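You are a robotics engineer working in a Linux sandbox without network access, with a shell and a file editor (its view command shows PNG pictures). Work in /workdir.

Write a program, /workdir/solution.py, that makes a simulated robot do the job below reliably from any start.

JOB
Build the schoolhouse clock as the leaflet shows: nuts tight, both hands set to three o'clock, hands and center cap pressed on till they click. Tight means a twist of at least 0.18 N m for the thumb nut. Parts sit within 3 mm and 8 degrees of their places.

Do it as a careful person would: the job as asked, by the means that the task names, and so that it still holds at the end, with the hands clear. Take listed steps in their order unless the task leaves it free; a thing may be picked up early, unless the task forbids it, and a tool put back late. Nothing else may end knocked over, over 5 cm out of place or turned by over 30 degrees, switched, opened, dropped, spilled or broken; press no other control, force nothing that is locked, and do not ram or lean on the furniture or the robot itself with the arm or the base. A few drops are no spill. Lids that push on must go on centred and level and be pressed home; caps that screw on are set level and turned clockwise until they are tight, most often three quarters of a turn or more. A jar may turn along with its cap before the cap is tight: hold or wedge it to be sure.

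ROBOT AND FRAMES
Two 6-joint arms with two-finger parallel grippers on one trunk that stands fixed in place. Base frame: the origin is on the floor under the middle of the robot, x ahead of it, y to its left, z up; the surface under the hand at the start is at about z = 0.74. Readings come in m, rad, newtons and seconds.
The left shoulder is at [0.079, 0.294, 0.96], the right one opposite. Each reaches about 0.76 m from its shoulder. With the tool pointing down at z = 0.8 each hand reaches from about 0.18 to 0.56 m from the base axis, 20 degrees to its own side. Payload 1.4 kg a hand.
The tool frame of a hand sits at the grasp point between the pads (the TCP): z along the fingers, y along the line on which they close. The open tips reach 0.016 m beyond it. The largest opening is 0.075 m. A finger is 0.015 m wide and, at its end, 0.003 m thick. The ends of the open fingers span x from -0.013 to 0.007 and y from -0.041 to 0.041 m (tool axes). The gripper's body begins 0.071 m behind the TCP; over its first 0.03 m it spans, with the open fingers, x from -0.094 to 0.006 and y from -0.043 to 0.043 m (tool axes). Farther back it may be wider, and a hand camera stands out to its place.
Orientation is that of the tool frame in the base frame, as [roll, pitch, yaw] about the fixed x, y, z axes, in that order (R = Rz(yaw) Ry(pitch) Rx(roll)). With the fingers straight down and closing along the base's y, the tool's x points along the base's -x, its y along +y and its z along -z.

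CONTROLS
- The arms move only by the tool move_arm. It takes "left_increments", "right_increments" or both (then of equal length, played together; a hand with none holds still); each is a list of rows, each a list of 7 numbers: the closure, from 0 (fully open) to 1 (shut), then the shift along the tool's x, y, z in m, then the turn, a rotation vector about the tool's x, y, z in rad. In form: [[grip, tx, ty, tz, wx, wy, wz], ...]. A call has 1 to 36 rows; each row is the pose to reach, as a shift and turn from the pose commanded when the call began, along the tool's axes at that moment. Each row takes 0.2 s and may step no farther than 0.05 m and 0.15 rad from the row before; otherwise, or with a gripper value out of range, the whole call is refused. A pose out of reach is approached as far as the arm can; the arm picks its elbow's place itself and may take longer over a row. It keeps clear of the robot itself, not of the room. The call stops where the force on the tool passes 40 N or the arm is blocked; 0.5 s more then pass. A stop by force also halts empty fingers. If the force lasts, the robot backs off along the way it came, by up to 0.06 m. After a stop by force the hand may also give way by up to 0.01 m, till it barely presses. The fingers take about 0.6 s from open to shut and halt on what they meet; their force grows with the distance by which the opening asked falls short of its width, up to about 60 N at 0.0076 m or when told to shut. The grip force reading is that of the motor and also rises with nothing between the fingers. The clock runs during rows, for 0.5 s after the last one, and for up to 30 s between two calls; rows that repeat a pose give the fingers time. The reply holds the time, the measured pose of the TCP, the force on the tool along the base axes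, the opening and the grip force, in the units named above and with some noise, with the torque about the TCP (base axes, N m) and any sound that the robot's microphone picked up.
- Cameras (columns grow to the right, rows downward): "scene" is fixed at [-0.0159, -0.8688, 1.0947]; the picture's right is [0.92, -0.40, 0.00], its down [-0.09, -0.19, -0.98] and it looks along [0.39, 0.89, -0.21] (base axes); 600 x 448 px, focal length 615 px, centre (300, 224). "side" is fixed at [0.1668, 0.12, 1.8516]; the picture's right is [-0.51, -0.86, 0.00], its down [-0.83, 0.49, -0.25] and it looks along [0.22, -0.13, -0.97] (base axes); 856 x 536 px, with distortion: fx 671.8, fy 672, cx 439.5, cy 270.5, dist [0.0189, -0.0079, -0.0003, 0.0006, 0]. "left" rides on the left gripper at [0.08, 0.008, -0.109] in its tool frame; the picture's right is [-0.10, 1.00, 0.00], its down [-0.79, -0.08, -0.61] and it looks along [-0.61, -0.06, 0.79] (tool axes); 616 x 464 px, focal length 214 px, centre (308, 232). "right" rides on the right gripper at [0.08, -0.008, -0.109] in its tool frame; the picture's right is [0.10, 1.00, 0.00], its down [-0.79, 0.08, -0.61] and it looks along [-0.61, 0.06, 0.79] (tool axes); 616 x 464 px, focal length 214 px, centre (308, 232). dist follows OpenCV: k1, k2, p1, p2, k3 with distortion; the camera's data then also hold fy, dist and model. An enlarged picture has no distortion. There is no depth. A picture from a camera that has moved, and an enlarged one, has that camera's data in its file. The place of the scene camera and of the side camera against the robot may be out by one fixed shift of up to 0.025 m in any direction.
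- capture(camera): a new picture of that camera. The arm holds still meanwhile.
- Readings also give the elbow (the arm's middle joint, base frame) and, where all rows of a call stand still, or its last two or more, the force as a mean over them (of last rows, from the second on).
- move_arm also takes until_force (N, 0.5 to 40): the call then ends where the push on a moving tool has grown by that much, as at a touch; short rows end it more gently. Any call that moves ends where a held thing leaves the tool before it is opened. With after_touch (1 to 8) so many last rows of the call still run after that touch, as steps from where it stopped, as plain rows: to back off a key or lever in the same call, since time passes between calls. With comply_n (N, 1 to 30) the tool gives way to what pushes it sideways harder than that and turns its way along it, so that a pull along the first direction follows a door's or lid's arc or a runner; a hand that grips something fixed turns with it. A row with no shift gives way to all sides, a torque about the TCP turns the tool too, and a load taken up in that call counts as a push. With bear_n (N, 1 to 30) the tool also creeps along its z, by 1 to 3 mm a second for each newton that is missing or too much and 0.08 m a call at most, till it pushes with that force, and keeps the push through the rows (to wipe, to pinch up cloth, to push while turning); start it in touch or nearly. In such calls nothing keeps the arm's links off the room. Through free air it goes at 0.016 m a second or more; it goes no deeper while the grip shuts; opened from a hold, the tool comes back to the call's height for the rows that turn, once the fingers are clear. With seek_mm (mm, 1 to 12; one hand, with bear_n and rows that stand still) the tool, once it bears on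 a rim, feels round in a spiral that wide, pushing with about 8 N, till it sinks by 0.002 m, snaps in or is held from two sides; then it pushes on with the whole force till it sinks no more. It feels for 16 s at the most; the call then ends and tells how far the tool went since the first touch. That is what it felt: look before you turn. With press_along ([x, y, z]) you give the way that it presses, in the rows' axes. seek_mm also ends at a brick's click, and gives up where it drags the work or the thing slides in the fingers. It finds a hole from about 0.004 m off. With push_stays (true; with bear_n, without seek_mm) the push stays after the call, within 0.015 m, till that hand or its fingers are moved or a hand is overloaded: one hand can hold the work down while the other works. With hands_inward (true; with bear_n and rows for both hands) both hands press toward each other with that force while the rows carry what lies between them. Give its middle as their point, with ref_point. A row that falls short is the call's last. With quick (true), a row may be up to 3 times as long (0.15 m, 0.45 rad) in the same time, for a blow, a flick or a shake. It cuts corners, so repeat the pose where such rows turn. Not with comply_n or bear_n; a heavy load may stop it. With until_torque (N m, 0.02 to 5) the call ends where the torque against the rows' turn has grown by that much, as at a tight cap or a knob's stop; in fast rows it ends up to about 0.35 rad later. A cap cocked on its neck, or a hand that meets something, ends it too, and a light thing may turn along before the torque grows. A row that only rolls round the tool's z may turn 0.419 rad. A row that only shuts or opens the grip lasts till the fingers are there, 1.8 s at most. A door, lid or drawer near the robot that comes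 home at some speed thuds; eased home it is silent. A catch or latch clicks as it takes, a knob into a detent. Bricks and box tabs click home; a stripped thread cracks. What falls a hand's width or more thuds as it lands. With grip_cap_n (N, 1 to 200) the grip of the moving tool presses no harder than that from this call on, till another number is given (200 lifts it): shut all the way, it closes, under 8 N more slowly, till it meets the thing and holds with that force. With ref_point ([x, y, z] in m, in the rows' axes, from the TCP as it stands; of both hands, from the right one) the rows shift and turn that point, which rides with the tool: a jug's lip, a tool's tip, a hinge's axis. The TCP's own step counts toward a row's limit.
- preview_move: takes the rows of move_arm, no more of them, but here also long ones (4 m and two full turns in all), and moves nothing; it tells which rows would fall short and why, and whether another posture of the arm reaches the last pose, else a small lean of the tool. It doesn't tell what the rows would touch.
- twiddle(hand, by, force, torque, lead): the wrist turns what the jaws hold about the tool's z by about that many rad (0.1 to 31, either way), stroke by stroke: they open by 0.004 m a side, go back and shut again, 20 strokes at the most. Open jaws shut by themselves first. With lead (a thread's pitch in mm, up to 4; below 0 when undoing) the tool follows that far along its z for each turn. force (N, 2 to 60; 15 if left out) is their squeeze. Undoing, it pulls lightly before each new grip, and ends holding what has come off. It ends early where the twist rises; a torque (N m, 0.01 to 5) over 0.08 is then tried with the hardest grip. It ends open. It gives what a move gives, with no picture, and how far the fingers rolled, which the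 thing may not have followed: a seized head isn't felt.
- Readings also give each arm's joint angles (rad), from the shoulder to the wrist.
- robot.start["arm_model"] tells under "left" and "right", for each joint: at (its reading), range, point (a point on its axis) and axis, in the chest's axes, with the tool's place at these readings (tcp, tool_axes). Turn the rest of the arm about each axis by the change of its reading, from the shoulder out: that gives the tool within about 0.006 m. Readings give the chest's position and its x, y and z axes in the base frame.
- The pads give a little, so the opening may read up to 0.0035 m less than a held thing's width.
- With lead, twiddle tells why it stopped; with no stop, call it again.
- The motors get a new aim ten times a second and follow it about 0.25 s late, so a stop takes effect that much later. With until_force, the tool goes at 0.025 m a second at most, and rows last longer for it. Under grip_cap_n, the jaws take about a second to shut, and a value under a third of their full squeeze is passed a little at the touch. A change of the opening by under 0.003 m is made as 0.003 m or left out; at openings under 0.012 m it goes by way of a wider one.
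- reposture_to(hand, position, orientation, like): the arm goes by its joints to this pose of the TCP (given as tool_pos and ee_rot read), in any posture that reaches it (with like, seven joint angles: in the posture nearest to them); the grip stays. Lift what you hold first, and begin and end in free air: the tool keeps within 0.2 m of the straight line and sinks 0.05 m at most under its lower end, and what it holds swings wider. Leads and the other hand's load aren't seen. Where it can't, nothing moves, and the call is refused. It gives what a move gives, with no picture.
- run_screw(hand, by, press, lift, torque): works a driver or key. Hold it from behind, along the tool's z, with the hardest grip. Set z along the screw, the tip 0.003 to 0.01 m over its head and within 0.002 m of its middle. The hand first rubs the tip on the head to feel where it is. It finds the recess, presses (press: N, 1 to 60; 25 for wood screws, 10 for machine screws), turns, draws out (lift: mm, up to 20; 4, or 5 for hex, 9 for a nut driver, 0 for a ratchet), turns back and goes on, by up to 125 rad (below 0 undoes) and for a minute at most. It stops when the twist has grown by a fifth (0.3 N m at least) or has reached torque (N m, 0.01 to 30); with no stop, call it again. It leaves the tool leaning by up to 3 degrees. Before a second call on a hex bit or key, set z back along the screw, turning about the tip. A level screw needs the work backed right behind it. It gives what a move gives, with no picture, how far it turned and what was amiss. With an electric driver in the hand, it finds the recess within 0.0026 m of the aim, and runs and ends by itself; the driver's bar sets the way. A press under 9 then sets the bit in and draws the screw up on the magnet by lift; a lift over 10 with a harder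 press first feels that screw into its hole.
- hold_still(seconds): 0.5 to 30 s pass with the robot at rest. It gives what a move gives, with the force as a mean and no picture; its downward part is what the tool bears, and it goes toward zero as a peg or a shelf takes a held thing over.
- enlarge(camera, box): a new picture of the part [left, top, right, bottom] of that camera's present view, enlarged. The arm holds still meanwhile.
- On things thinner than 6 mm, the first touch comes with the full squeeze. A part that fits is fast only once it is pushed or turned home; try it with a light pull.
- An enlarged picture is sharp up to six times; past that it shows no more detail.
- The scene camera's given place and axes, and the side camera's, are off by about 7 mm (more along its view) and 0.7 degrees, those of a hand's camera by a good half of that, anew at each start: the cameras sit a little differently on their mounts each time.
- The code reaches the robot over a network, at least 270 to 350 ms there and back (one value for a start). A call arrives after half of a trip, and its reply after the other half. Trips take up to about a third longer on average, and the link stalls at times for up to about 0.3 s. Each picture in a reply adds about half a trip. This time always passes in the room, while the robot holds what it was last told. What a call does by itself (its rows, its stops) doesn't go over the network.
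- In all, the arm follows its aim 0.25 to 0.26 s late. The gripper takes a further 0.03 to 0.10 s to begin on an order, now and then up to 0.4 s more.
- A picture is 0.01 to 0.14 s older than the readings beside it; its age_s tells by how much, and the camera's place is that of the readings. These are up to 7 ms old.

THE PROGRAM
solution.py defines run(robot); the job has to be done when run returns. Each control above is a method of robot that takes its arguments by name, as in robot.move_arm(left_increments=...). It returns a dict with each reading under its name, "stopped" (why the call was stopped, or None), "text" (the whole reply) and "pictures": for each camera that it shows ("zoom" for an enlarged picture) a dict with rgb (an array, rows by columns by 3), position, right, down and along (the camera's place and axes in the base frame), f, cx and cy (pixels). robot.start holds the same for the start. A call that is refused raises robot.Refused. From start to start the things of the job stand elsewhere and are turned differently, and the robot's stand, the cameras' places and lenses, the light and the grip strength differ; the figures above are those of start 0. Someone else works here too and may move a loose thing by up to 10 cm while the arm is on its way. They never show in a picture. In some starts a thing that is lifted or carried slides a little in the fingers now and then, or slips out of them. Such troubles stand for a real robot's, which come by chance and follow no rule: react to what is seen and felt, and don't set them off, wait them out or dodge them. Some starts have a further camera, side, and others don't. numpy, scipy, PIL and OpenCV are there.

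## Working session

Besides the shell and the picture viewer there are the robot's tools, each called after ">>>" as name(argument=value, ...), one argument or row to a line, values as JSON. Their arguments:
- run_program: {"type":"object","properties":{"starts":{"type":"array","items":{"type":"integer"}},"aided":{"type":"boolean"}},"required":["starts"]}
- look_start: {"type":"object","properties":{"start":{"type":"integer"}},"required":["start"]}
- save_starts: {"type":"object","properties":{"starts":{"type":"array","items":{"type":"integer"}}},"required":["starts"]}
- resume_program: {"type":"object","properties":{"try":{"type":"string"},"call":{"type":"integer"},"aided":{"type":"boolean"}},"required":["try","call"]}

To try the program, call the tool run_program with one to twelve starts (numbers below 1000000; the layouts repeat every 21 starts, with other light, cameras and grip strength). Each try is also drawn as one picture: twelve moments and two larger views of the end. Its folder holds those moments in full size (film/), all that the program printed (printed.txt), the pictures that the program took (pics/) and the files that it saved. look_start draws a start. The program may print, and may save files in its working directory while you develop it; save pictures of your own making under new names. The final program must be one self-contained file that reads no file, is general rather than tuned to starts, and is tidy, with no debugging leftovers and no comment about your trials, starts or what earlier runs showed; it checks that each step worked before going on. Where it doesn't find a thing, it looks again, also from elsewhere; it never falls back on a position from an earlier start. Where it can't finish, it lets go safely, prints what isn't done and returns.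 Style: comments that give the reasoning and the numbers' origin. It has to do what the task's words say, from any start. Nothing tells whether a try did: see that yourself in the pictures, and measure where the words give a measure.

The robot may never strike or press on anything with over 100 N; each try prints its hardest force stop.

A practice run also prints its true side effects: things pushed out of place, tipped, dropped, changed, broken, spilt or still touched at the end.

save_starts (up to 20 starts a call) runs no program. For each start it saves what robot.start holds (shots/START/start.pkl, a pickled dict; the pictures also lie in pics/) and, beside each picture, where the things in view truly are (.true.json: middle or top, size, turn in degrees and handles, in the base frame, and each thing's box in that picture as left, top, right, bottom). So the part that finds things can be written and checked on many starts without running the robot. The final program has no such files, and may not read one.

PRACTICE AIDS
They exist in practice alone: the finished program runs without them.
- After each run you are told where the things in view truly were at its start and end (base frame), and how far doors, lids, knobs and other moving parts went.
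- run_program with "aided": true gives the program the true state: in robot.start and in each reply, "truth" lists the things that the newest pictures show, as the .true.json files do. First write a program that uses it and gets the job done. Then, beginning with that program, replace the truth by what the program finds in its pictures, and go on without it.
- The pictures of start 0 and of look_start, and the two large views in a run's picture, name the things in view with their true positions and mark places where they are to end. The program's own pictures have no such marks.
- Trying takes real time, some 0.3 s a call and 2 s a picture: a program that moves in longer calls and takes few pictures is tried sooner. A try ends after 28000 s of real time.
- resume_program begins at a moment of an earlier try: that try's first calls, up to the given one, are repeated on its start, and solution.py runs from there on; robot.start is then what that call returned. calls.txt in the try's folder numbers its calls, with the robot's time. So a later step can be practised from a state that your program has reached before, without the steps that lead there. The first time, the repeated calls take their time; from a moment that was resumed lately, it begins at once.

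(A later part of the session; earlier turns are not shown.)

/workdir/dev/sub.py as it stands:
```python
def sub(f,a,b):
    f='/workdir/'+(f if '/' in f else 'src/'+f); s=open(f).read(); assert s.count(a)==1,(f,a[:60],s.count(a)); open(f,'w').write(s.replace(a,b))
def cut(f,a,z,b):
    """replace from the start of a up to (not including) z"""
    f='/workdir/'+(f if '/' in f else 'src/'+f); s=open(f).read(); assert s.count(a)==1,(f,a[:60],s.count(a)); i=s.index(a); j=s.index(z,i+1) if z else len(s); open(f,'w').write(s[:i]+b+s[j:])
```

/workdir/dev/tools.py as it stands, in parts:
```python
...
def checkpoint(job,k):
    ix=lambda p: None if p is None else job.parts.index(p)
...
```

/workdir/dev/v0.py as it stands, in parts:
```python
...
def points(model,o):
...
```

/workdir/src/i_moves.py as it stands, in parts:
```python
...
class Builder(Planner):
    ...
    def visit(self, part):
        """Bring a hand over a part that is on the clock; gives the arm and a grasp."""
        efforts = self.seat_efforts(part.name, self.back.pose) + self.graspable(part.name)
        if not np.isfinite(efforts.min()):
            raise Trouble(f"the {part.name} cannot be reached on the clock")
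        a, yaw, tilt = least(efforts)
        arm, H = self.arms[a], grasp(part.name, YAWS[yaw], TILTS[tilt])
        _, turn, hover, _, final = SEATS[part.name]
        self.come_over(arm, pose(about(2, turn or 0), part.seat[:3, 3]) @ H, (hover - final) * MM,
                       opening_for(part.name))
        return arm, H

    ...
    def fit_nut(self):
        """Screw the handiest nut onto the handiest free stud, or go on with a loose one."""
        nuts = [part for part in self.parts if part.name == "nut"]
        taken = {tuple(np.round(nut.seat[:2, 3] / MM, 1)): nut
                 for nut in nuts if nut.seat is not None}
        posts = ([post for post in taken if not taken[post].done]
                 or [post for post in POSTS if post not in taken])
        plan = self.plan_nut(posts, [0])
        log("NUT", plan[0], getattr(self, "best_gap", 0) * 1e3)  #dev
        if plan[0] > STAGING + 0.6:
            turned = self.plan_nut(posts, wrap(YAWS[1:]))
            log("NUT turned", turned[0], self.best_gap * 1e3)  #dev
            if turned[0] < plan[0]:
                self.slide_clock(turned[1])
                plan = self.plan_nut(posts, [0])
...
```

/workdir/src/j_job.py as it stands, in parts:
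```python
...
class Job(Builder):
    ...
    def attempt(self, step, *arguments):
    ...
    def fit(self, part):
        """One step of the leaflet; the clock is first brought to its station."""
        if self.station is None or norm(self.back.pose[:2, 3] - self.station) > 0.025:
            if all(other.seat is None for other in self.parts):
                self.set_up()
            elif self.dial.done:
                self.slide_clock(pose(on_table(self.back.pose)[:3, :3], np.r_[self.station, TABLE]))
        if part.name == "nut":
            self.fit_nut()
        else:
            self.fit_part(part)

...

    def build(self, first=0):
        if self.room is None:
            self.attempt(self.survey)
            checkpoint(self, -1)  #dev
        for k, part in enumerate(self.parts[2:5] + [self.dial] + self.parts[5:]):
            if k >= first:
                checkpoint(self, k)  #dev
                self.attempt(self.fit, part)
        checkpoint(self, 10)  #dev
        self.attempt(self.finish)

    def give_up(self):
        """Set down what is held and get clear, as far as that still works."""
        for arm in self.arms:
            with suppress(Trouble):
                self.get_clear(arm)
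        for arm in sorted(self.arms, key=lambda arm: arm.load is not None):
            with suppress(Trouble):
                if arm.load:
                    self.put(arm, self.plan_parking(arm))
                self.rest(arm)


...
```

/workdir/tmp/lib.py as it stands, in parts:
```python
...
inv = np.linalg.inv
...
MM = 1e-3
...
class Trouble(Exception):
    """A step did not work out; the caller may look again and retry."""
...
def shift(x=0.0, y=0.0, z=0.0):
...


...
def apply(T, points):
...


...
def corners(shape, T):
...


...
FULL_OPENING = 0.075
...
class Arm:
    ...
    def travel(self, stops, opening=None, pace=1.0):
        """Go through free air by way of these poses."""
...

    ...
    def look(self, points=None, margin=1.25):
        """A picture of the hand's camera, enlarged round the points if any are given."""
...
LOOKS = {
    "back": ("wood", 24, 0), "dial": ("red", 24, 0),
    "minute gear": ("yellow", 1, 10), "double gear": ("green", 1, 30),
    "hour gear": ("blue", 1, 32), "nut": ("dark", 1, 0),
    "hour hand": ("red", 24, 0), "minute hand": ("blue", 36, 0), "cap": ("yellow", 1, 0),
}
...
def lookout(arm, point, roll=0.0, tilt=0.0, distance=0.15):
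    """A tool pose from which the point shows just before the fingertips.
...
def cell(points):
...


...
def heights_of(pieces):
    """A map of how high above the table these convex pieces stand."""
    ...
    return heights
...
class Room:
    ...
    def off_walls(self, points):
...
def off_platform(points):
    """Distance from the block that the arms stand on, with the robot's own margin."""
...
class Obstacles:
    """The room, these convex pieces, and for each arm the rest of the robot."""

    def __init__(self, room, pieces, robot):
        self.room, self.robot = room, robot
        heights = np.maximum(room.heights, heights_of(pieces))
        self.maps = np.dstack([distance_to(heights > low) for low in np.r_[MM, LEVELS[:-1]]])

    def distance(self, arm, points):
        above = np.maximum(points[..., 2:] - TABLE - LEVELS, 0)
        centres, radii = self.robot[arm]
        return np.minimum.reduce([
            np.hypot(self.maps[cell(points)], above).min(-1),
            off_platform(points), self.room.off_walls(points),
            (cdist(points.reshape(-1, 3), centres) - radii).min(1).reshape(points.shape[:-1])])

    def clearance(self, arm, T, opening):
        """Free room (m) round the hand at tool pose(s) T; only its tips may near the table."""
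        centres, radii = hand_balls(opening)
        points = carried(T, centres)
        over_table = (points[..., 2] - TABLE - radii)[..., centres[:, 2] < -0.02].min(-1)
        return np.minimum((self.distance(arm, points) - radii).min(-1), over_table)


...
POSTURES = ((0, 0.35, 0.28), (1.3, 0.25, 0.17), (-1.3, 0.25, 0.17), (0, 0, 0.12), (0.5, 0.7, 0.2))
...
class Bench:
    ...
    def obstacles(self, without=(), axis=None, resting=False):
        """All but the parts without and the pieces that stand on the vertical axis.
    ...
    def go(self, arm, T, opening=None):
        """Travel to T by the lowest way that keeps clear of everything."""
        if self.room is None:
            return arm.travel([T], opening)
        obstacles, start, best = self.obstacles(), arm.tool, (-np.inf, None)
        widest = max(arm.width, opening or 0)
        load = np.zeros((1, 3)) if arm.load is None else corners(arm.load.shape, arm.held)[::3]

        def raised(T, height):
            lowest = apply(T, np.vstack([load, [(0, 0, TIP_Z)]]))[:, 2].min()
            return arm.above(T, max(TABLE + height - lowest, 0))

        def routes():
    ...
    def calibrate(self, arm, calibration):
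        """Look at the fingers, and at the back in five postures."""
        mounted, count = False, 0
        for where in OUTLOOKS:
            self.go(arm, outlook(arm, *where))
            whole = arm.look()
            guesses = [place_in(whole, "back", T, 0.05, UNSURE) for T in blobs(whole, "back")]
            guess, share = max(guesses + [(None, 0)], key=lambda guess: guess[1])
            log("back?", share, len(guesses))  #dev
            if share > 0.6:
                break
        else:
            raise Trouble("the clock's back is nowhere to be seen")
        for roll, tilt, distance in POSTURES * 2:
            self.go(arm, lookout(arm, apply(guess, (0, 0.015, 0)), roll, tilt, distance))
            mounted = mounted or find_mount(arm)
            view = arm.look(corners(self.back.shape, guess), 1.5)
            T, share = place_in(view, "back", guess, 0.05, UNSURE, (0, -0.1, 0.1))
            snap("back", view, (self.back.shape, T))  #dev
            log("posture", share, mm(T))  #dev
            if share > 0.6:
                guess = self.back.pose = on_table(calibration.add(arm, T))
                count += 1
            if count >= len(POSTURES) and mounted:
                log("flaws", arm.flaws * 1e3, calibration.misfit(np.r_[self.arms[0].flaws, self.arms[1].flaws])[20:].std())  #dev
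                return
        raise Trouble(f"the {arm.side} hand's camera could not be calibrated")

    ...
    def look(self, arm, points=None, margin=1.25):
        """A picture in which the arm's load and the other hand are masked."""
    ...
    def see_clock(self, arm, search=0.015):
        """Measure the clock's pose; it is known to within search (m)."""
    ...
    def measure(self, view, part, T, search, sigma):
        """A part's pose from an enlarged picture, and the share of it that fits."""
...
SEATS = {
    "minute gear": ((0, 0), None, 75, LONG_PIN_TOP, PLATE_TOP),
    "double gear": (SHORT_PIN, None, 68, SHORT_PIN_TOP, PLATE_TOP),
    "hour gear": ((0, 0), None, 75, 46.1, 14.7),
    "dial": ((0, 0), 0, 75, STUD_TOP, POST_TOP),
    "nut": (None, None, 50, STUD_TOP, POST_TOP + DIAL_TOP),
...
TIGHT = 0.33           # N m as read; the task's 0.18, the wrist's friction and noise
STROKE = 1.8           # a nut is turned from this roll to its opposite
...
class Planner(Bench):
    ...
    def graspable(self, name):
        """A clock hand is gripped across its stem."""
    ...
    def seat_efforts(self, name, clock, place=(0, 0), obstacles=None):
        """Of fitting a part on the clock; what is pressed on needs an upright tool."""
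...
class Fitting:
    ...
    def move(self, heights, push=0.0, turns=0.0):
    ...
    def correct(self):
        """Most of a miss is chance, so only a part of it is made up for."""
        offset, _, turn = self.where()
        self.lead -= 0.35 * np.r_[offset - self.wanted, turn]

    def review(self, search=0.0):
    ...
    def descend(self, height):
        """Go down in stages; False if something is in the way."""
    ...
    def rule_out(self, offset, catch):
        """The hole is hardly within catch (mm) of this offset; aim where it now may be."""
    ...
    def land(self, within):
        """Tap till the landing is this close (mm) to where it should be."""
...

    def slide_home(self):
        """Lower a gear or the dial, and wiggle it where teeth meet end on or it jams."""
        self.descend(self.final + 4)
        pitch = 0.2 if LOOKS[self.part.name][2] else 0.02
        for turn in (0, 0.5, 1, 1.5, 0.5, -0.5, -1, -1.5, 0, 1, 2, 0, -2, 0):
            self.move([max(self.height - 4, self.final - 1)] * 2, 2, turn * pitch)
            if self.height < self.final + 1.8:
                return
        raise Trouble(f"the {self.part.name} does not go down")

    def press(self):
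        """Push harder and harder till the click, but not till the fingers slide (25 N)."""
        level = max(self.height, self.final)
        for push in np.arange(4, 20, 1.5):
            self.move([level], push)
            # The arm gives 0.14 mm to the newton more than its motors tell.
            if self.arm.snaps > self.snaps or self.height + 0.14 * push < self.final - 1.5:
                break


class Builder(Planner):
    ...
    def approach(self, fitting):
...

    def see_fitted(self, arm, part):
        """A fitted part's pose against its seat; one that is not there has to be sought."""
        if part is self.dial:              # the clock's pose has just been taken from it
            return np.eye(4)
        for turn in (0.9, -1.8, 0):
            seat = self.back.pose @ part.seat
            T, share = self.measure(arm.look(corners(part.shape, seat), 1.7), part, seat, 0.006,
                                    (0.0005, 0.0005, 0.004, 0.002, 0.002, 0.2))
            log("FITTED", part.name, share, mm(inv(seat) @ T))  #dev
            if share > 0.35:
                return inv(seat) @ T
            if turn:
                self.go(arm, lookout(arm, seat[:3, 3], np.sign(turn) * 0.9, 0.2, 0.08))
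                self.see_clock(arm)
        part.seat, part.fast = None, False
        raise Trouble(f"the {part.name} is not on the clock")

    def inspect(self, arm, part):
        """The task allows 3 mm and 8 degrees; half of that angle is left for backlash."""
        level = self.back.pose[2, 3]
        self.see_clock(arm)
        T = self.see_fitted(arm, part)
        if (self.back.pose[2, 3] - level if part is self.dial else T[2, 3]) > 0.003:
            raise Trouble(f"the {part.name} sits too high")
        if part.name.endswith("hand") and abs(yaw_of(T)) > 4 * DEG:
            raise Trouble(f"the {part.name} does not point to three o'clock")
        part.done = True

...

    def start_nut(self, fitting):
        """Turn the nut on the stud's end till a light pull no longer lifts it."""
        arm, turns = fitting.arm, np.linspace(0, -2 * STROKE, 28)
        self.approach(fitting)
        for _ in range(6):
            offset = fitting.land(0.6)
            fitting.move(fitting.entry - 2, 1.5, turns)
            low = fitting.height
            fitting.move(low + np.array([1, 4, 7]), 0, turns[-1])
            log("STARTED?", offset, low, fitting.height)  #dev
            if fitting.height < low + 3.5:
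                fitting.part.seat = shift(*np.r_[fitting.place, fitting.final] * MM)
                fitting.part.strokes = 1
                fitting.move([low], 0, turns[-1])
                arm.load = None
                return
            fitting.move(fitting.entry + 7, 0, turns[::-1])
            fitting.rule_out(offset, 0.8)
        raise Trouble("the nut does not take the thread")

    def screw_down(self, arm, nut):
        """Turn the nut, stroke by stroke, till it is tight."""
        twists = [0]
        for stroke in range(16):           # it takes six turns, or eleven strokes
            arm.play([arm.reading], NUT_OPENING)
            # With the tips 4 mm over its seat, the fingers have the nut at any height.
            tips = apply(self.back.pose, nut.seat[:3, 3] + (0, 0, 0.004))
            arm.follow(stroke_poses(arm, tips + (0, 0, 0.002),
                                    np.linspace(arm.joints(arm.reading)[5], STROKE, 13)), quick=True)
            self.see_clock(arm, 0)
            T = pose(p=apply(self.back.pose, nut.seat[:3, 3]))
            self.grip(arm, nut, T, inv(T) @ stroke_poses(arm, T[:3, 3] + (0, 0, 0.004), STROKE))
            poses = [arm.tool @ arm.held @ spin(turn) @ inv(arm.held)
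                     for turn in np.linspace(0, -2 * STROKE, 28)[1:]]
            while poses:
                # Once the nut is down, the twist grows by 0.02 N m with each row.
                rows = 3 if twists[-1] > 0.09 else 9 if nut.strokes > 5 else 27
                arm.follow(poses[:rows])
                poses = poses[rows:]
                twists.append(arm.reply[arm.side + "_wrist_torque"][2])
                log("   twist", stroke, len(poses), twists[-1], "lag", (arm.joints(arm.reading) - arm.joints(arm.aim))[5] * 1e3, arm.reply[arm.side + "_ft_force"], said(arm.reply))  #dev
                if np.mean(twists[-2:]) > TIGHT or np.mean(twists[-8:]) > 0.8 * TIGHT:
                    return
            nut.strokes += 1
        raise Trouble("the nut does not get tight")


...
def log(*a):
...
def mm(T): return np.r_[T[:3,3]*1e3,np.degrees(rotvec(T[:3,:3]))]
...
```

```bash
cd /workdir && for s in 64 66; do echo == $s; grep -n "PICK hour gear" runs/041_start$s/log.txt; awk '/PICK hour gear/{f=1} /PICK dial/{f=0} f' runs/041_start$s/log.txt | grep -E "   at|CAUGHT|TROUBLE|FITTED|load" | cut -c1-130 | head -48; done
```

```text
== 64
140: 310.5 PICK hour gear right 0.262 0.4
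 331.1 load hour gear 0.876 0.86 19.7 change [-0.15 -0.01  0.12 -0.13 -0.08 11.29] in tool [ 5.75  0.03 24.94]
 336.7 load hour gear 0.871 0.871 19.7 change [-0.15  0.01  0.12 -0.03 -0.07  0.11] in tool [ 5.74  0.05 24.94]
 341.2    at [-1.26  1.46] 60.5 0 push 0 [3.2, 1.5, -0.4] 
 342.9    at [-0.1   0.13] 53.1 0 push 0 [-1.2, 0.2, 0.0] 
 342.9 load hour gear 0.86 0.848 19.7 change [-0.1   0.05  0.08  0.02 -0.07  0.13] in tool [ 5.71  0.07 25.  ]
 346.7    at [ 2.4  -1.12] 40.4 0 push 2 [-0.9, -0.5, 0.1] 
 346.7 CAUGHT hour gear 1 [ 2.4  -1.12] in tool [2.23 1.12]
 348.4    at [ 0.54 -1.41] 39.7 0 push 0 [0.0, -1.4, 6.0] 
 349.9    at [ 0.79 -1.6 ] 39.8 0 push 2 [0.8, 0.8, 4.6] 
 351.4    at [ 1.2 -0.6] 39.5 0 push 2 [-0.1, -0.3, 3.7] 
 352.9    at [ 1.42 -1.17] 39.6 0 push 2 [-0.1, -0.3, 3.2] 
 354.4    at [ 1.4  -1.08] 39.6 0 push 2 [-1.4, 0.2, 3.2] 
 356.1    at [ 0.55 -1.7 ] 39.4 0 push 2 [-0.1, -1.4, 3.7] 
 357.8    at [ 0.87 -0.67] 39.6 0 push 2 [0.8, 0.5, 5.2] 
 359.3    at [ 0.69 -1.01] 39.6 0 push 2 [0.9, 0.6, 4.3] 
 360.7    at [ 0.8  -0.73] 39.7 0 push 2 [0.4, -0.9, 4.7] 
 362.6    at [ 1.13 -1.34] 39.5 0 push 2 [-0.1, -0.7, 3.7] 
 364.3    at [ 1.22 -1.5 ] 39.5 0 push 2 [-0.5, -0.1, 2.6] 
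 366.0    at [ 1.28 -0.82] 39.3 0 push 2 [-0.8, -0.2, 3.2] 
 367.9    at [ 0.75 -1.23] 39.5 0 push 2 [1.3, -0.1, 4.4] 
 369.8    at [ 1.45 -0.15] 39.8 0 push 2 [-1.0, -0.3, 1.7] 
 371.6    at [ 1.34 -1.25] 38.5 0 push 2 [-1.7, -1.0, 1.5] 
 371.6 TROUBLE the hour gear does not go down
 387.2 FITTED hour gear 0.584 [ 0.37 -0.34  0.    0.   -0.05  5.46]
 393.1 load hour gear 0.57 0.379 19.7 change [ 0.55 -0.45  0.47  0.03  0.04  1.  ] in tool [-0.35  0.11 24.11]
 396.3    at [ 0.14 -0.45] 14.8 0 push 0 [1.5, 1.0, 1.2] 
 398.2    at [ 0.55 -0.26] 15 0 push 0 [0.0, -1.0, 0.3] 
 400.1    at [-0.2   0.19] 14.8 0 push 0 [0.5, 1.2, 0.1] 
 401.6    at [-0.14  0.77] 14.3 0 push 2 [2.9, 1.5, 3.7] 
 406.3 FITTED hour gear 0.588 [ 0.18  0.38  0.03 -0.02  0.03  0.03]
== 66
106: 215.5 PICK hour gear right 0.262 0.4
 229.8 load hour gear 0.876 0.659 19.8 change [-0.61 -0.06  0.87 -0.1   0.14 11.27] in tool [ 7.56 -0.02 24.88]
 235.7 load hour gear 0.949 0.943 19.8 change [-0.03  0.04  0.03 -0.01  0.14 -0.2 ] in tool [ 7.58  0.01 24.83]
 239.8    at [0.14 0.04] 60.4 0 push 0 [0.9, 0.5, -0.4] 
 241.4    at [-0.15  0.73] 51.7 0 push 0 [-1.7, -0.8, -0.9] 
 241.4 load hour gear 0.972 0.966 19.7 change [-0.02  0.03 -0.02  0.07  0.1  -0.1 ] in tool [ 7.61  0.05 24.85]
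 245.1    at [-0.64  0.39] 44.7 0 push 2 [4.4, 3.2, 4.9] 
 247.6    at [0.78 0.26] 44.5 0 push 2 [-0.3, -1.8, 1.4] 
 249.0    at [0.74 0.39] 44.3 0 push 2 [-1.2, -1.3, 2.9] 
 251.5    at [ 0.69 -0.09] 44.4 0 push 2 [-1.2, -1.3, 2.2] 
 252.9    at [0.33 0.06] 44.2 0 push 2 [0.8, 0.4, 5.6] 
 255.4    at [ 0.18 -2.05] 44.3 0 push 2 [-0.8, 0.0, 1.3] 
 256.9    at [ 0.33 -1.78] 43.9 0 push 2 [-2.3, -2.7, 3.4] 
 256.9 load hour gear 0.966 0.955 19.7 change [-0.04  0.05  0.02  0.13  0.07 -0.18] in tool [ 7.64  0.09 24.81]
 260.4    at [-0.24  0.58] 45.1 0 push 2 [-0.6, -1.9, 2.6] 
 262.9    at [-0.23 -0.23] 45.1 0 push 2 [-1.2, -1.5, 2.0] 
 265.3    at [-0.31 -0.71] 45 0 push 2 [-1.5, -1.6, 3.4] 
 267.8    at [ 0.61 -0.9 ] 45 0 push 2 [0.1, -0.8, 2.9] 
 267.8 load hour gear 0.955 0.966 19.7 change [-0.02  0.01 -0.01  0.09  0.06 -0.07] in tool [ 7.66  0.09 24.81]
 271.4    at [-0.42  0.31] 44.7 0 push 2 [1.3, 1.6, 3.5] 
 273.8    at [0.86 0.67] 44.4 0 push 2 [-2.0, -1.8, 1.7] 
 275.3    at [0.23 0.35] 44 0 push 2 [-0.7, -0.2, 3.2] 
 277.7    at [-0.87 -0.31] 44.3 0 push 2 [0.2, 0.1, 2.7] 
 279.2    at [-0.54  0.1 ] 44.3 0 push 2 [-0.1, 1.0, 2.7] 
 281.6    at [-0.1  0.1] 43.9 0 push 2 [-2.4, -1.3, 2.1] 
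 283.1    at [0.1  0.48] 43.8 0 push 2 [-0.3, 0.4, 4.2] 
 283.1 load hour gear 0.949 0.96 19.7 change [-0.01  0.01  0.    0.05  0.05 -0.13] in tool [ 7.67  0.1  24.8 ]
 286.6    at [0.83 0.54] 44.3 0 push 2 [-3.8, -3.1, 1.8] 
 288.1    at [-0.28  0.38] 44.2 0 push 2 [-0.9, -0.8, 3.5] 
 290.6    at [0.06 0.38] 44.3 0 push 2 [-1.8, -1.1, 1.7] 
 292.0    at [-0.1   0.47] 44 0 push 2 [-1.2, -1.5, 4.1] 
 294.4    at [-1.37  0.63] 44 0 push 2 [2.9, 2.8, 2.8] 
 295.9    at [-0.87  0.79] 43.6 0 push 2 [1.9, 0.9, 4.4] 
 298.4    at [-0.08  0.56] 43.9 0 push 2 [-2.7, -3.2, 1.7] 
 299.8    at [-1.1   0.58] 43.7 0 push 2 [0.1, -0.6, 3.1] 
 299.8 load hour gear 0.954 0.966 19.7 change [-0.02  0.    0.01  0.03  0.04 -0.14] in tool [ 7.68  0.1  24.79]
 303.4    at [-0.66  1.  ] 43.8 0 push 2 [0.9, 0.0, 3.2] 
 304.8    at [-0.16  1.06] 43.2 0 push 2 [-1.0, -0.5, 3.9] 
 307.3    at [0.62 1.47] 43.4 0 push 2 [1.3, 1.8, 2.8] 
 308.8    at [0.19 1.27] 42.9 0 push 2 [-2.1, -1.8, 4.4] 
 311.2    at [1.52 1.17] 43 0 push 2 [-0.8, -1.1, 4.7] 
 312.7    at [1.08 1.25] 42.9 0 push 2 [-0.7, -0.3, 3.5] 
 315.1    at [1.27 0.66] 43.1 0 push 2 [0.9, 0.0, 2.8] 
 316.6    at [1.63 0.92] 42.8 0 push 2 [-0.1, 1.0, 1.9] 
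 316.6 load hour gear 0.955 0.954 19.7 change [-0.01  0.   -0.    0.02  0.04 -0.13] in tool [ 7.69  0.1  24.79]
 320.1    at [-1.41 -0.76] 43.1 0 push 2 [-2.6, -2.1, 1.7] 
 321.6    at [-1.31 -0.31] 42.8 0 push 2 [-0.1, 0.7, 3.0] 
 324.0    at [ 0.89 -1.16] 42.4 0 push 2 [-4.4, -2.8, 1.7] 
 325.5    at [ 0.37 -0.98] 42.5 0 push 2 [-0.4, -1.5, 2.3] 
```

```bash
cd /workdir && cat > tmp/e1.py <<'EOF'
from sub import *
# 1: collision checks before the table is mapped
sub('f_room.py','''    """The room, these convex pieces, and for each arm the rest of the robot."""

    def __init__(self, room, pieces, robot):
        self.room, self.robot = room, robot
        heights = np.maximum(room.heights, heights_of(pieces))
''','''    """The room (None till it is mapped), these convex pieces, and the rest of the robot."""

    def __init__(self, room, pieces, robot):
        self.room, self.robot = room, robot
        heights = np.maximum(room.heights if room else 0, heights_of(pieces))
''')
sub('f_room.py','''        return np.minimum.reduce([
            np.hypot(self.maps[cell(points)], above).min(-1),
            off_platform(points), self.room.off_walls(points),
            (cdist(points.reshape(-1, 3), centres) - radii).min(1).reshape(points.shape[:-1])])
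''','''        return np.minimum.reduce([
            np.hypot(self.maps[cell(points)], above).min(-1), off_platform(points),
            (cdist(points.reshape(-1, 3), centres) - radii).min(1).reshape(points.shape[:-1]),
            *([self.room.off_walls(points)] if self.room else [])])
''')
sub('g_bench.py','''        if self.room is None:
            return arm.travel([T], opening)
''','')
sub('g_bench.py','''        for roll, tilt, distance in POSTURES * 2:
            self.go(arm, lookout(arm, apply(guess, (0, 0.015, 0)), roll, tilt, distance))
''','''        for roll, tilt, distance in POSTURES * 2:
            # The wrist rolls less where its camera would come near the other hand.
            poses = np.array([lookout(arm, apply(guess, (0, 0.015, 0)), roll * share, tilt, distance)
                              for share in (1, 0.75, 0.5, 0.25, 0)])
            room = self.obstacles().clearance(arm, poses, FULL_OPENING)
            log("posture room", room * 1e3)  #dev
            self.go(arm, poses[np.argmax(np.minimum(room, 0.01))])
''')
# 2: hour gear
sub('h_plan.py','"hour gear": ((0, 0), None, 75, 46.1, 14.7),','"hour gear": ((0, 0), None, 75, 54.1, 14.7),')
sub('i_moves.py','''        self.lead -= 0.35 * np.r_[offset - self.wanted, turn]
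''','''        self.lead = np.clip(self.lead - 0.35 * np.r_[offset - self.wanted, turn], -3, 3)
''')
cut('i_moves.py','    def slide_home(self):','    def press(self):','''    def slide_home(self):
        """Lower a gear or the dial; turn it where teeth meet end on, rock it where it jams."""
        pitch = 0.2 if LOOKS[self.part.name][2] else 0.02
        for k, turn in enumerate((0, 0.5, 1, 1.5, 0.5, -0.5, -1, -1.5, 0, 1, 2, 0, -2, 0)):
            if not self.descend(self.final + 4):
                # Steps of 2.4 rad spread the tries evenly round the pin.
                self.wanted = 0.8 * np.array([np.cos(2.4 * k), np.sin(2.4 * k)])
                self.move([self.height + 2])
            self.move([max(self.height - 4, self.final - 1)] * 2, 2 + 0.3 * k, turn * pitch)
            if self.height < self.final + 1.8:
                return
        raise Trouble(f"the {self.part.name} does not go down")

''')
cut('i_moves.py','    def see_fitted(self, arm, part):','    def inspect(self','''    def see_fitted(self, arm, part):
        """A fitted part's pose against its seat; one that is not there has to be sought."""
        if part is self.dial:              # the clock's pose has just been taken from it
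            return np.eye(4)
        entry, final = SEATS[part.name][3:]
        for roll in (0, 0.9, -0.9):
            if roll:
                self.go(arm, lookout(arm, apply(self.back.pose, part.seat[:3, 3]), roll, 0.2, 0.08))
                self.see_clock(arm)
            seat, results = self.back.pose @ part.seat, []
            # A loose part may hang at any height on its pin.
            for lift in [0] if part.fast else np.arange(0, entry - final + 3, 7):
                guess = shift(z=lift * MM) @ seat
                results.append(self.measure(arm.look(corners(part.shape, guess), 1.7), part, guess,
                                            0.006, (0.0005, 0.0005, 0.004, 0.002, 0.002, 0.2)))
                log("FITTED", part.name, lift, results[-1][1], mm(inv(seat) @ results[-1][0]))  #dev
                if results[-1][1] > 0.5:
                    break
            T, share = max(results, key=lambda result: result[1])
            if share > 0.35:
                return inv(seat) @ T
        if part.fast:                      # the click or the twist has told that it is there
            return np.eye(4)
        part.seat = None
        raise Trouble(f"the {part.name} is not on the clock")

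''')
# 3, 4: nuts
cut('i_moves.py','    def start_nut(self, fitting):','    def screw_down','''    def start_nut(self, fitting):
        """Turn the nut on the stud's end till a light pull no longer lifts it."""
        arm, nut, turns = fitting.arm, fitting.part, np.linspace(0, -2 * STROKE, 28)
        self.approach(fitting)
        for _ in range(6):
            offset = fitting.land(0.6)
            # From here on it may be on the thread, so after a mishap it must be let go.
            nut.seat = shift(*np.r_[fitting.place, fitting.final] * MM)
            fitting.move(fitting.entry - 2, 1.5, turns)
            low = fitting.height
            fitting.move(low + np.array([1, 4, 7]), 0, turns[-1])
            log("STARTED?", offset, low, fitting.height)  #dev
            if fitting.height < low + 3.5:
                fitting.move([low], 0, turns[-1])
                arm.load, nut.strokes = None, 1
                return
            nut.seat = None
            fitting.move(fitting.entry + 7, 0, turns[::-1])
            fitting.rule_out(offset, 0.8)
        raise Trouble("the nut does not take the thread")

''')
sub('i_moves.py','''                if np.mean(twists[-2:]) > TIGHT or np.mean(twists[-8:]) > 0.8 * TIGHT:
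                    return
''','''                if np.mean(twists[-2:]) > TIGHT or np.mean(twists[-8:]) > 0.8 * TIGHT:
                    nut.fast = True
                    return
''')
EOF
PYTHONPATH=dev python3 tmp/e1.py && python3 dev/build.py --lib && grep -h FITTED runs/041_*/log.txt | awk '{n=$3; if($4=="gear"||$4=="hand"){n=$3" "$4; v=$5}else v=$4; a[n]=a[n]" "v} END{for(k in a) print k":"a[k]}' | cut -c1-260; cat dev/lib.py | head -40; cat dev/build.py
```

```text
hour hand: 0.96 0.766 0.947 0.804 0.954 0.765 0.988 0.764 0.994 0.807 0.924 0.775 0.987 0.754 0.994 0.75 0.855 0.811 0.918 0.764 1 0.812
cap: 0.916 0.921 0.977 0.884 0.907 0.865 0.968 0.915 0.779 0.889 0.849
nut: 0.5 0.754 0.53 0.579 0.792 0.512 0.72 0.536 0.568 0.617 0.815 0.578 0.706 0.562 0.416 0.419 0.736 0.484 0.767 0.54 0.606 0.754 0.425 0.556 0.662 0.767 0.463 0.812 0.534 0.504 0.654 0.466 0.55
double gear: 0.984 0.81 0.749 0.766 0.996 0.864 0.811 0.951 0.811 0.776 0.842
hour gear: 0.591 0.737 0.584 0.588 0.722 0.629 0.635 0.771 0.622 0.637 0.566 0.71 0.727
minute hand: 0.815 0.701 0.74 0.597 0.789 0.68 0.786 0.669 0.617 0.684 0.878 0.732 0.802 0.694 0.904 0.719 0.8 0.642 0.9 0.719 0.777 0.672
minute gear: 0.912 0.886 0.902 0.921 0.925 0.877 0.912 0.902 0.902 0.9 0.924
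import sys,json,glob
exec(open('/workdir/tmp/lib.py').read().replace("_LOG=open('log.txt','a') if os.path.basename(os.getcwd())!='workdir' else None","_LOG=None"))
def alltruth(s):
    th={}
    for f in glob.glob(f'/workdir/shots/{s%21}/pics/*.true.json'):
        for x in json.load(open(f))['things']: th[(x['name'],tuple(x['centre']))]=x
    return {'truth':list(th.values())}
def cmds(run):
    out=[]
    with open('/workdir/runs/%s/cmd.pk'%run,'rb') as f:
        while True:
            try: out.append(pickle.load(f))
            except EOFError: return out
import sys, glob, re
final='--final' in sys.argv
extra=[a for a in sys.argv[1:] if not a.startswith('--')]
text=''
for f in sorted(glob.glob('/workdir/src/*.py')):
    text+=open(f).read()
if final:
    text=''.join(l for l in text.splitlines(True) if not l.rstrip().endswith('#dev'))
else:
    text+='\n\n'+open('/workdir/dev/tools.py').read()
for f in extra: text+='\n\n'+open(f).read()
out='/workdir/tmp/lib.py' if '--lib' in sys.argv else '/workdir/solution.py'
open(out,'w').write(text)
compile(text,out,'exec')
```

```bash
cd /workdir && cat > tmp/e2.py <<'EOF'
from sub import *
sub('i_moves.py','''        efforts = self.seat_efforts(part.name, self.back.pose) + self.graspable(part.name)
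        if not''','''        efforts = (self.seat_efforts(part.name, self.back.pose, part.seat[:2, 3] / MM)
                   + self.graspable(part.name))
        if not''')
sub('i_moves.py','''        nuts = [part for part in self.parts if part.name == "nut"]
        taken =''','''        nuts = [part for part in self.parts if part.name == "nut"]
        for nut in nuts:
            if nut.fast and not nut.done:  # another stroke might strip its thread
                return self.inspect(self.visit(nut)[0], nut)
        taken =''')
sub('j_job.py','''        """One step of the leaflet; the clock is first brought to its station."""
''','''        """One step of the leaflet; the clock is first brought to its station."""
        if part.done:
            return
''')
cut('j_job.py','    def build(self, first=0):','    def give_up','''    def build(self):
        self.attempt(self.survey)
        checkpoint(self, -1)  #dev
        self.assemble()  #dev

    def assemble(self):  #dev
        for part in self.parts[2:5] + [self.dial] + self.parts[5:]:
            while not part.done:           # the nuts go on in whichever order is handiest
                checkpoint(self, sum(p.done for p in self.parts))  #dev
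                self.attempt(self.fit, part)
        checkpoint(self, 10)  #dev
        self.attempt(self.finish)

''')
EOF
PYTHONPATH=dev python3 tmp/e2.py; cat dev/tools.py; cat dev/x20.py; echo ----; cat dev/x21.py; echo; grep -n "build(" dev/*.py | grep -v sol_041
```

```text
import pickle, time, os
np.set_printoptions(precision=2,suppress=True,linewidth=190)
_LOG=open('log.txt','a') if os.path.basename(os.getcwd())!='workdir' else None
NOW=[0.0]
def log(*a):
    s='%6.1f '%NOW[0]+' '.join(('%.3g'%x if isinstance(x,(float,np.floating)) else str(x)) for x in a)
    if _LOG: _LOG.write(s+'\n'); _LOG.flush()
    else: print(s)
_PLAY=open('play.txt','a') if _LOG else None
_CMD={}
def record(kind,arm,options,rows):
    r=arm.reply; NOW[0]=r['time_s']; n=len(rows)
    st=arm.robot.start
    C=_CMD.get(arm.side,pose(Rotation.from_euler('xyz',st[arm.side+'_ee_rot']).as_matrix(),st[arm.side+'_tool_pos']))
    cs=np.array([C@untwist(x) for x in rows]); _CMD[arm.side]=cs[-1]
    import sys as _s
    who=[]; f=_s._getframe(2)
    while f and len(who)<4: who.append(f.f_code.co_name); f=f.f_back
    with open('cmd.pk','ab') as fh: pickle.dump((NOW[0],arm.side,who,arm.joints(cs),arm.joints(arm.reading),r[arm.side+'_joint angles'] if arm.side+'_joint angles' in r else None,r[arm.side+'_ft_force'],r[arm.side+'_wrist_torque']),fh)
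    _PLAY.write('%6.1f %s %s n=%d %s | %s\n'%(r['time_s'],kind,arm.side,n,options,r['text'].replace('\n',' ; '))); _PLAY.flush()
def said(r):
    skip=('time_s','left_','right_','chest','left joints','right joints')
    return ' ; '.join(l for l in r['text'].split('\n') if l.strip() and not l.startswith(skip))
def mm(T): return np.r_[T[:3,3]*1e3,np.degrees(rotvec(T[:3,:3]))]
_N=[0]
def draw(view,*things):
    im=np.clip(view.rgb,0,255).astype(np.uint8).copy()
    for shape,T in things:
        P,n,m=outline(view,shape,T)
        for u,v in view.pixels(apply(T,P)).round().astype(int): im[v:v+2,u:u+2]=(255,0,255)
    return np.ascontiguousarray(im[...,::-1])
def snap(tag,view,*things):
    _N[0]+=1
    jpg=cv2.imencode('.jpg',np.clip(view.rgb,0,255).astype(np.uint8)[...,::-1],[cv2.IMWRITE_JPEG_QUALITY,96,cv2.IMWRITE_JPEG_SAMPLING_FACTOR,cv2.IMWRITE_JPEG_SAMPLING_FACTOR_444])[1]
    named=[(next((k for k,v in SHAPES.items() if v is shape),shape),T) for shape,T in things]
    pickle.dump((jpg,view.f,view.centre,view.T,cv2.imencode('.png',view.hidden)[1],named),open('s%04d_%03d_%s.pk'%(NOW[0],_N[0],tag.replace(' ','')),'wb'))
def unsnap(path):
    jpg,f,c,T,h,named=pickle.load(open(path,'rb'))
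    v=View(cv2.imdecode(jpg,1)[...,::-1].astype(np.float32),f,c,T); v.hidden=cv2.imdecode(h,0)
    return v,[(SHAPES[s] if isinstance(s,str) else s,T) for s,T in named]
def sheet(ims,cols=3,w=460,out='/workdir/tmp/m.png'):
    T=[]
    for label,im in ims:
        im=cv2.resize(im,(w,w*464//616),interpolation=cv2.INTER_AREA); cv2.putText(im,label,(3,14),0,.45,(0,255,255),1); T.append(im)
    T+=[T[0]*0]*(-len(T)%cols)
    cv2.imwrite(out,np.vstack([np.hstack(T[i:i+cols]) for i in range(0,len(T),cols)]))
NAMES={'back':'clock back','minute gear':'minute gear','double gear':'double gear','hour gear':'hour gear','dial':'clock dial','nut':'thumb nut','hour hand':'short hour hand','minute hand':'long minute hand','cap':'center cap'}
OFFS={'back':(0,20.5),'dial':(0,19.5),'hour hand':(12.5,0),'minute hand':(0,23.5)}
def truths(r,name):
    out=[]
    for t in r['truth']:
        if t['name']==NAMES[name]:
            T=pose(about(2,np.radians(t.get('yaw',0))),[*t['centre'][:2],t['foot_top_z'][0]])@shift(*(-MM*np.array(OFFS.get(name,(0,0)))))
            out.append(T@spin(np.pi/2) if name=='minute hand' else T)
    return out
class Counted:
    def __init__(s,robot): s._r=robot; s.start=robot.start; s.calls=0; s.Refused=robot.Refused
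    def __getattr__(s,k):
        f=getattr(s._r,k)
        def g(*a,**kw):
            s.calls+=1; return f(*a,**kw)
        return g
def checkpoint(job,k):
    ix=lambda p: None if p is None else job.parts.index(p)
    views=[(v.rgb.astype(np.uint8),v.f,v.centre,v.T,v.hidden) for v in getattr(job,'views',[])] if k==-1 else []
    pickle.dump(dict(arms=[{n:(ix(v) if n=='load' else v) for n,v in a.__dict__.items() if n not in('robot','reply','partner')} for a in job.arms],
      parts=[{n:v for n,v in p.__dict__.items() if n!='shape'} for p in job.parts],room=job.room.__dict__,station=job.station,axle=job.axle,views=views,
      pictures={c:{n:(v if n!='rgb' else np.asarray(v,np.uint8)) for n,v in job.arms[0].robot.start['pictures'][c].items()} for c in('left','right')}),open('cp%d.pkl'%k,'wb'))
    log('=====',k,'calls',getattr(job.arms[0].robot,'calls',0),'cpu',time.process_time())
def restore(robot,path):
    S=pickle.load(open(path,'rb')); robot=Counted(robot); robot.start=dict(robot.start,pictures=S['pictures']); job=Job(robot)
    for a,d in zip(job.arms,S['arms']):
        a.__dict__.update(d); a.load=None if d['load'] is None else job.parts[d['load']]
    for p,d in zip(job.parts,S['parts']): p.__dict__.update(d)
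    job.room=Room.__new__(Room); job.room.__dict__.update(S['room']); job.station=S['station']; job.axle=S['axle']
    return job
def run(robot):
    job=Job(Counted(robot))
    try: job.attempt(job.survey); checkpoint(job,-1)
    except Trouble as t: print(t)
----
def run(robot):
    job=Job(Counted(robot))
    try:
        job.attempt(job.survey); checkpoint(job,-1)
        for p in job.parts:
            for k in range(3):
                e=job.pick_efforts(p).min()
                if (e>2 or k==0 and p.name in('cap','hour hand')) and p.name in TOUCHES:
                    r=job.plan_drag(p)
                    if r:
                        a=p.pose
                        try: job.drag(p,*r)
                        except Trouble as t: print(t); job.recover()
                        print(p.name,'%.1f'%e,'way',r[3][:2]*1e3,'moved',(p.pose-a)[:2,3]*1e3,'turn %.0f'%np.degrees(wrap(yaw_of(p.pose)-yaw_of(a))))
    except Trouble as t: print(t)

dev/dry.py:52:    try: job.build()
```

```bash
cd /workdir && sed -i 's/job.build()/job.assemble()/' dev/dry.py && python3 dev/build.py dev/x20.py && echo ok
```

```text
ok
```

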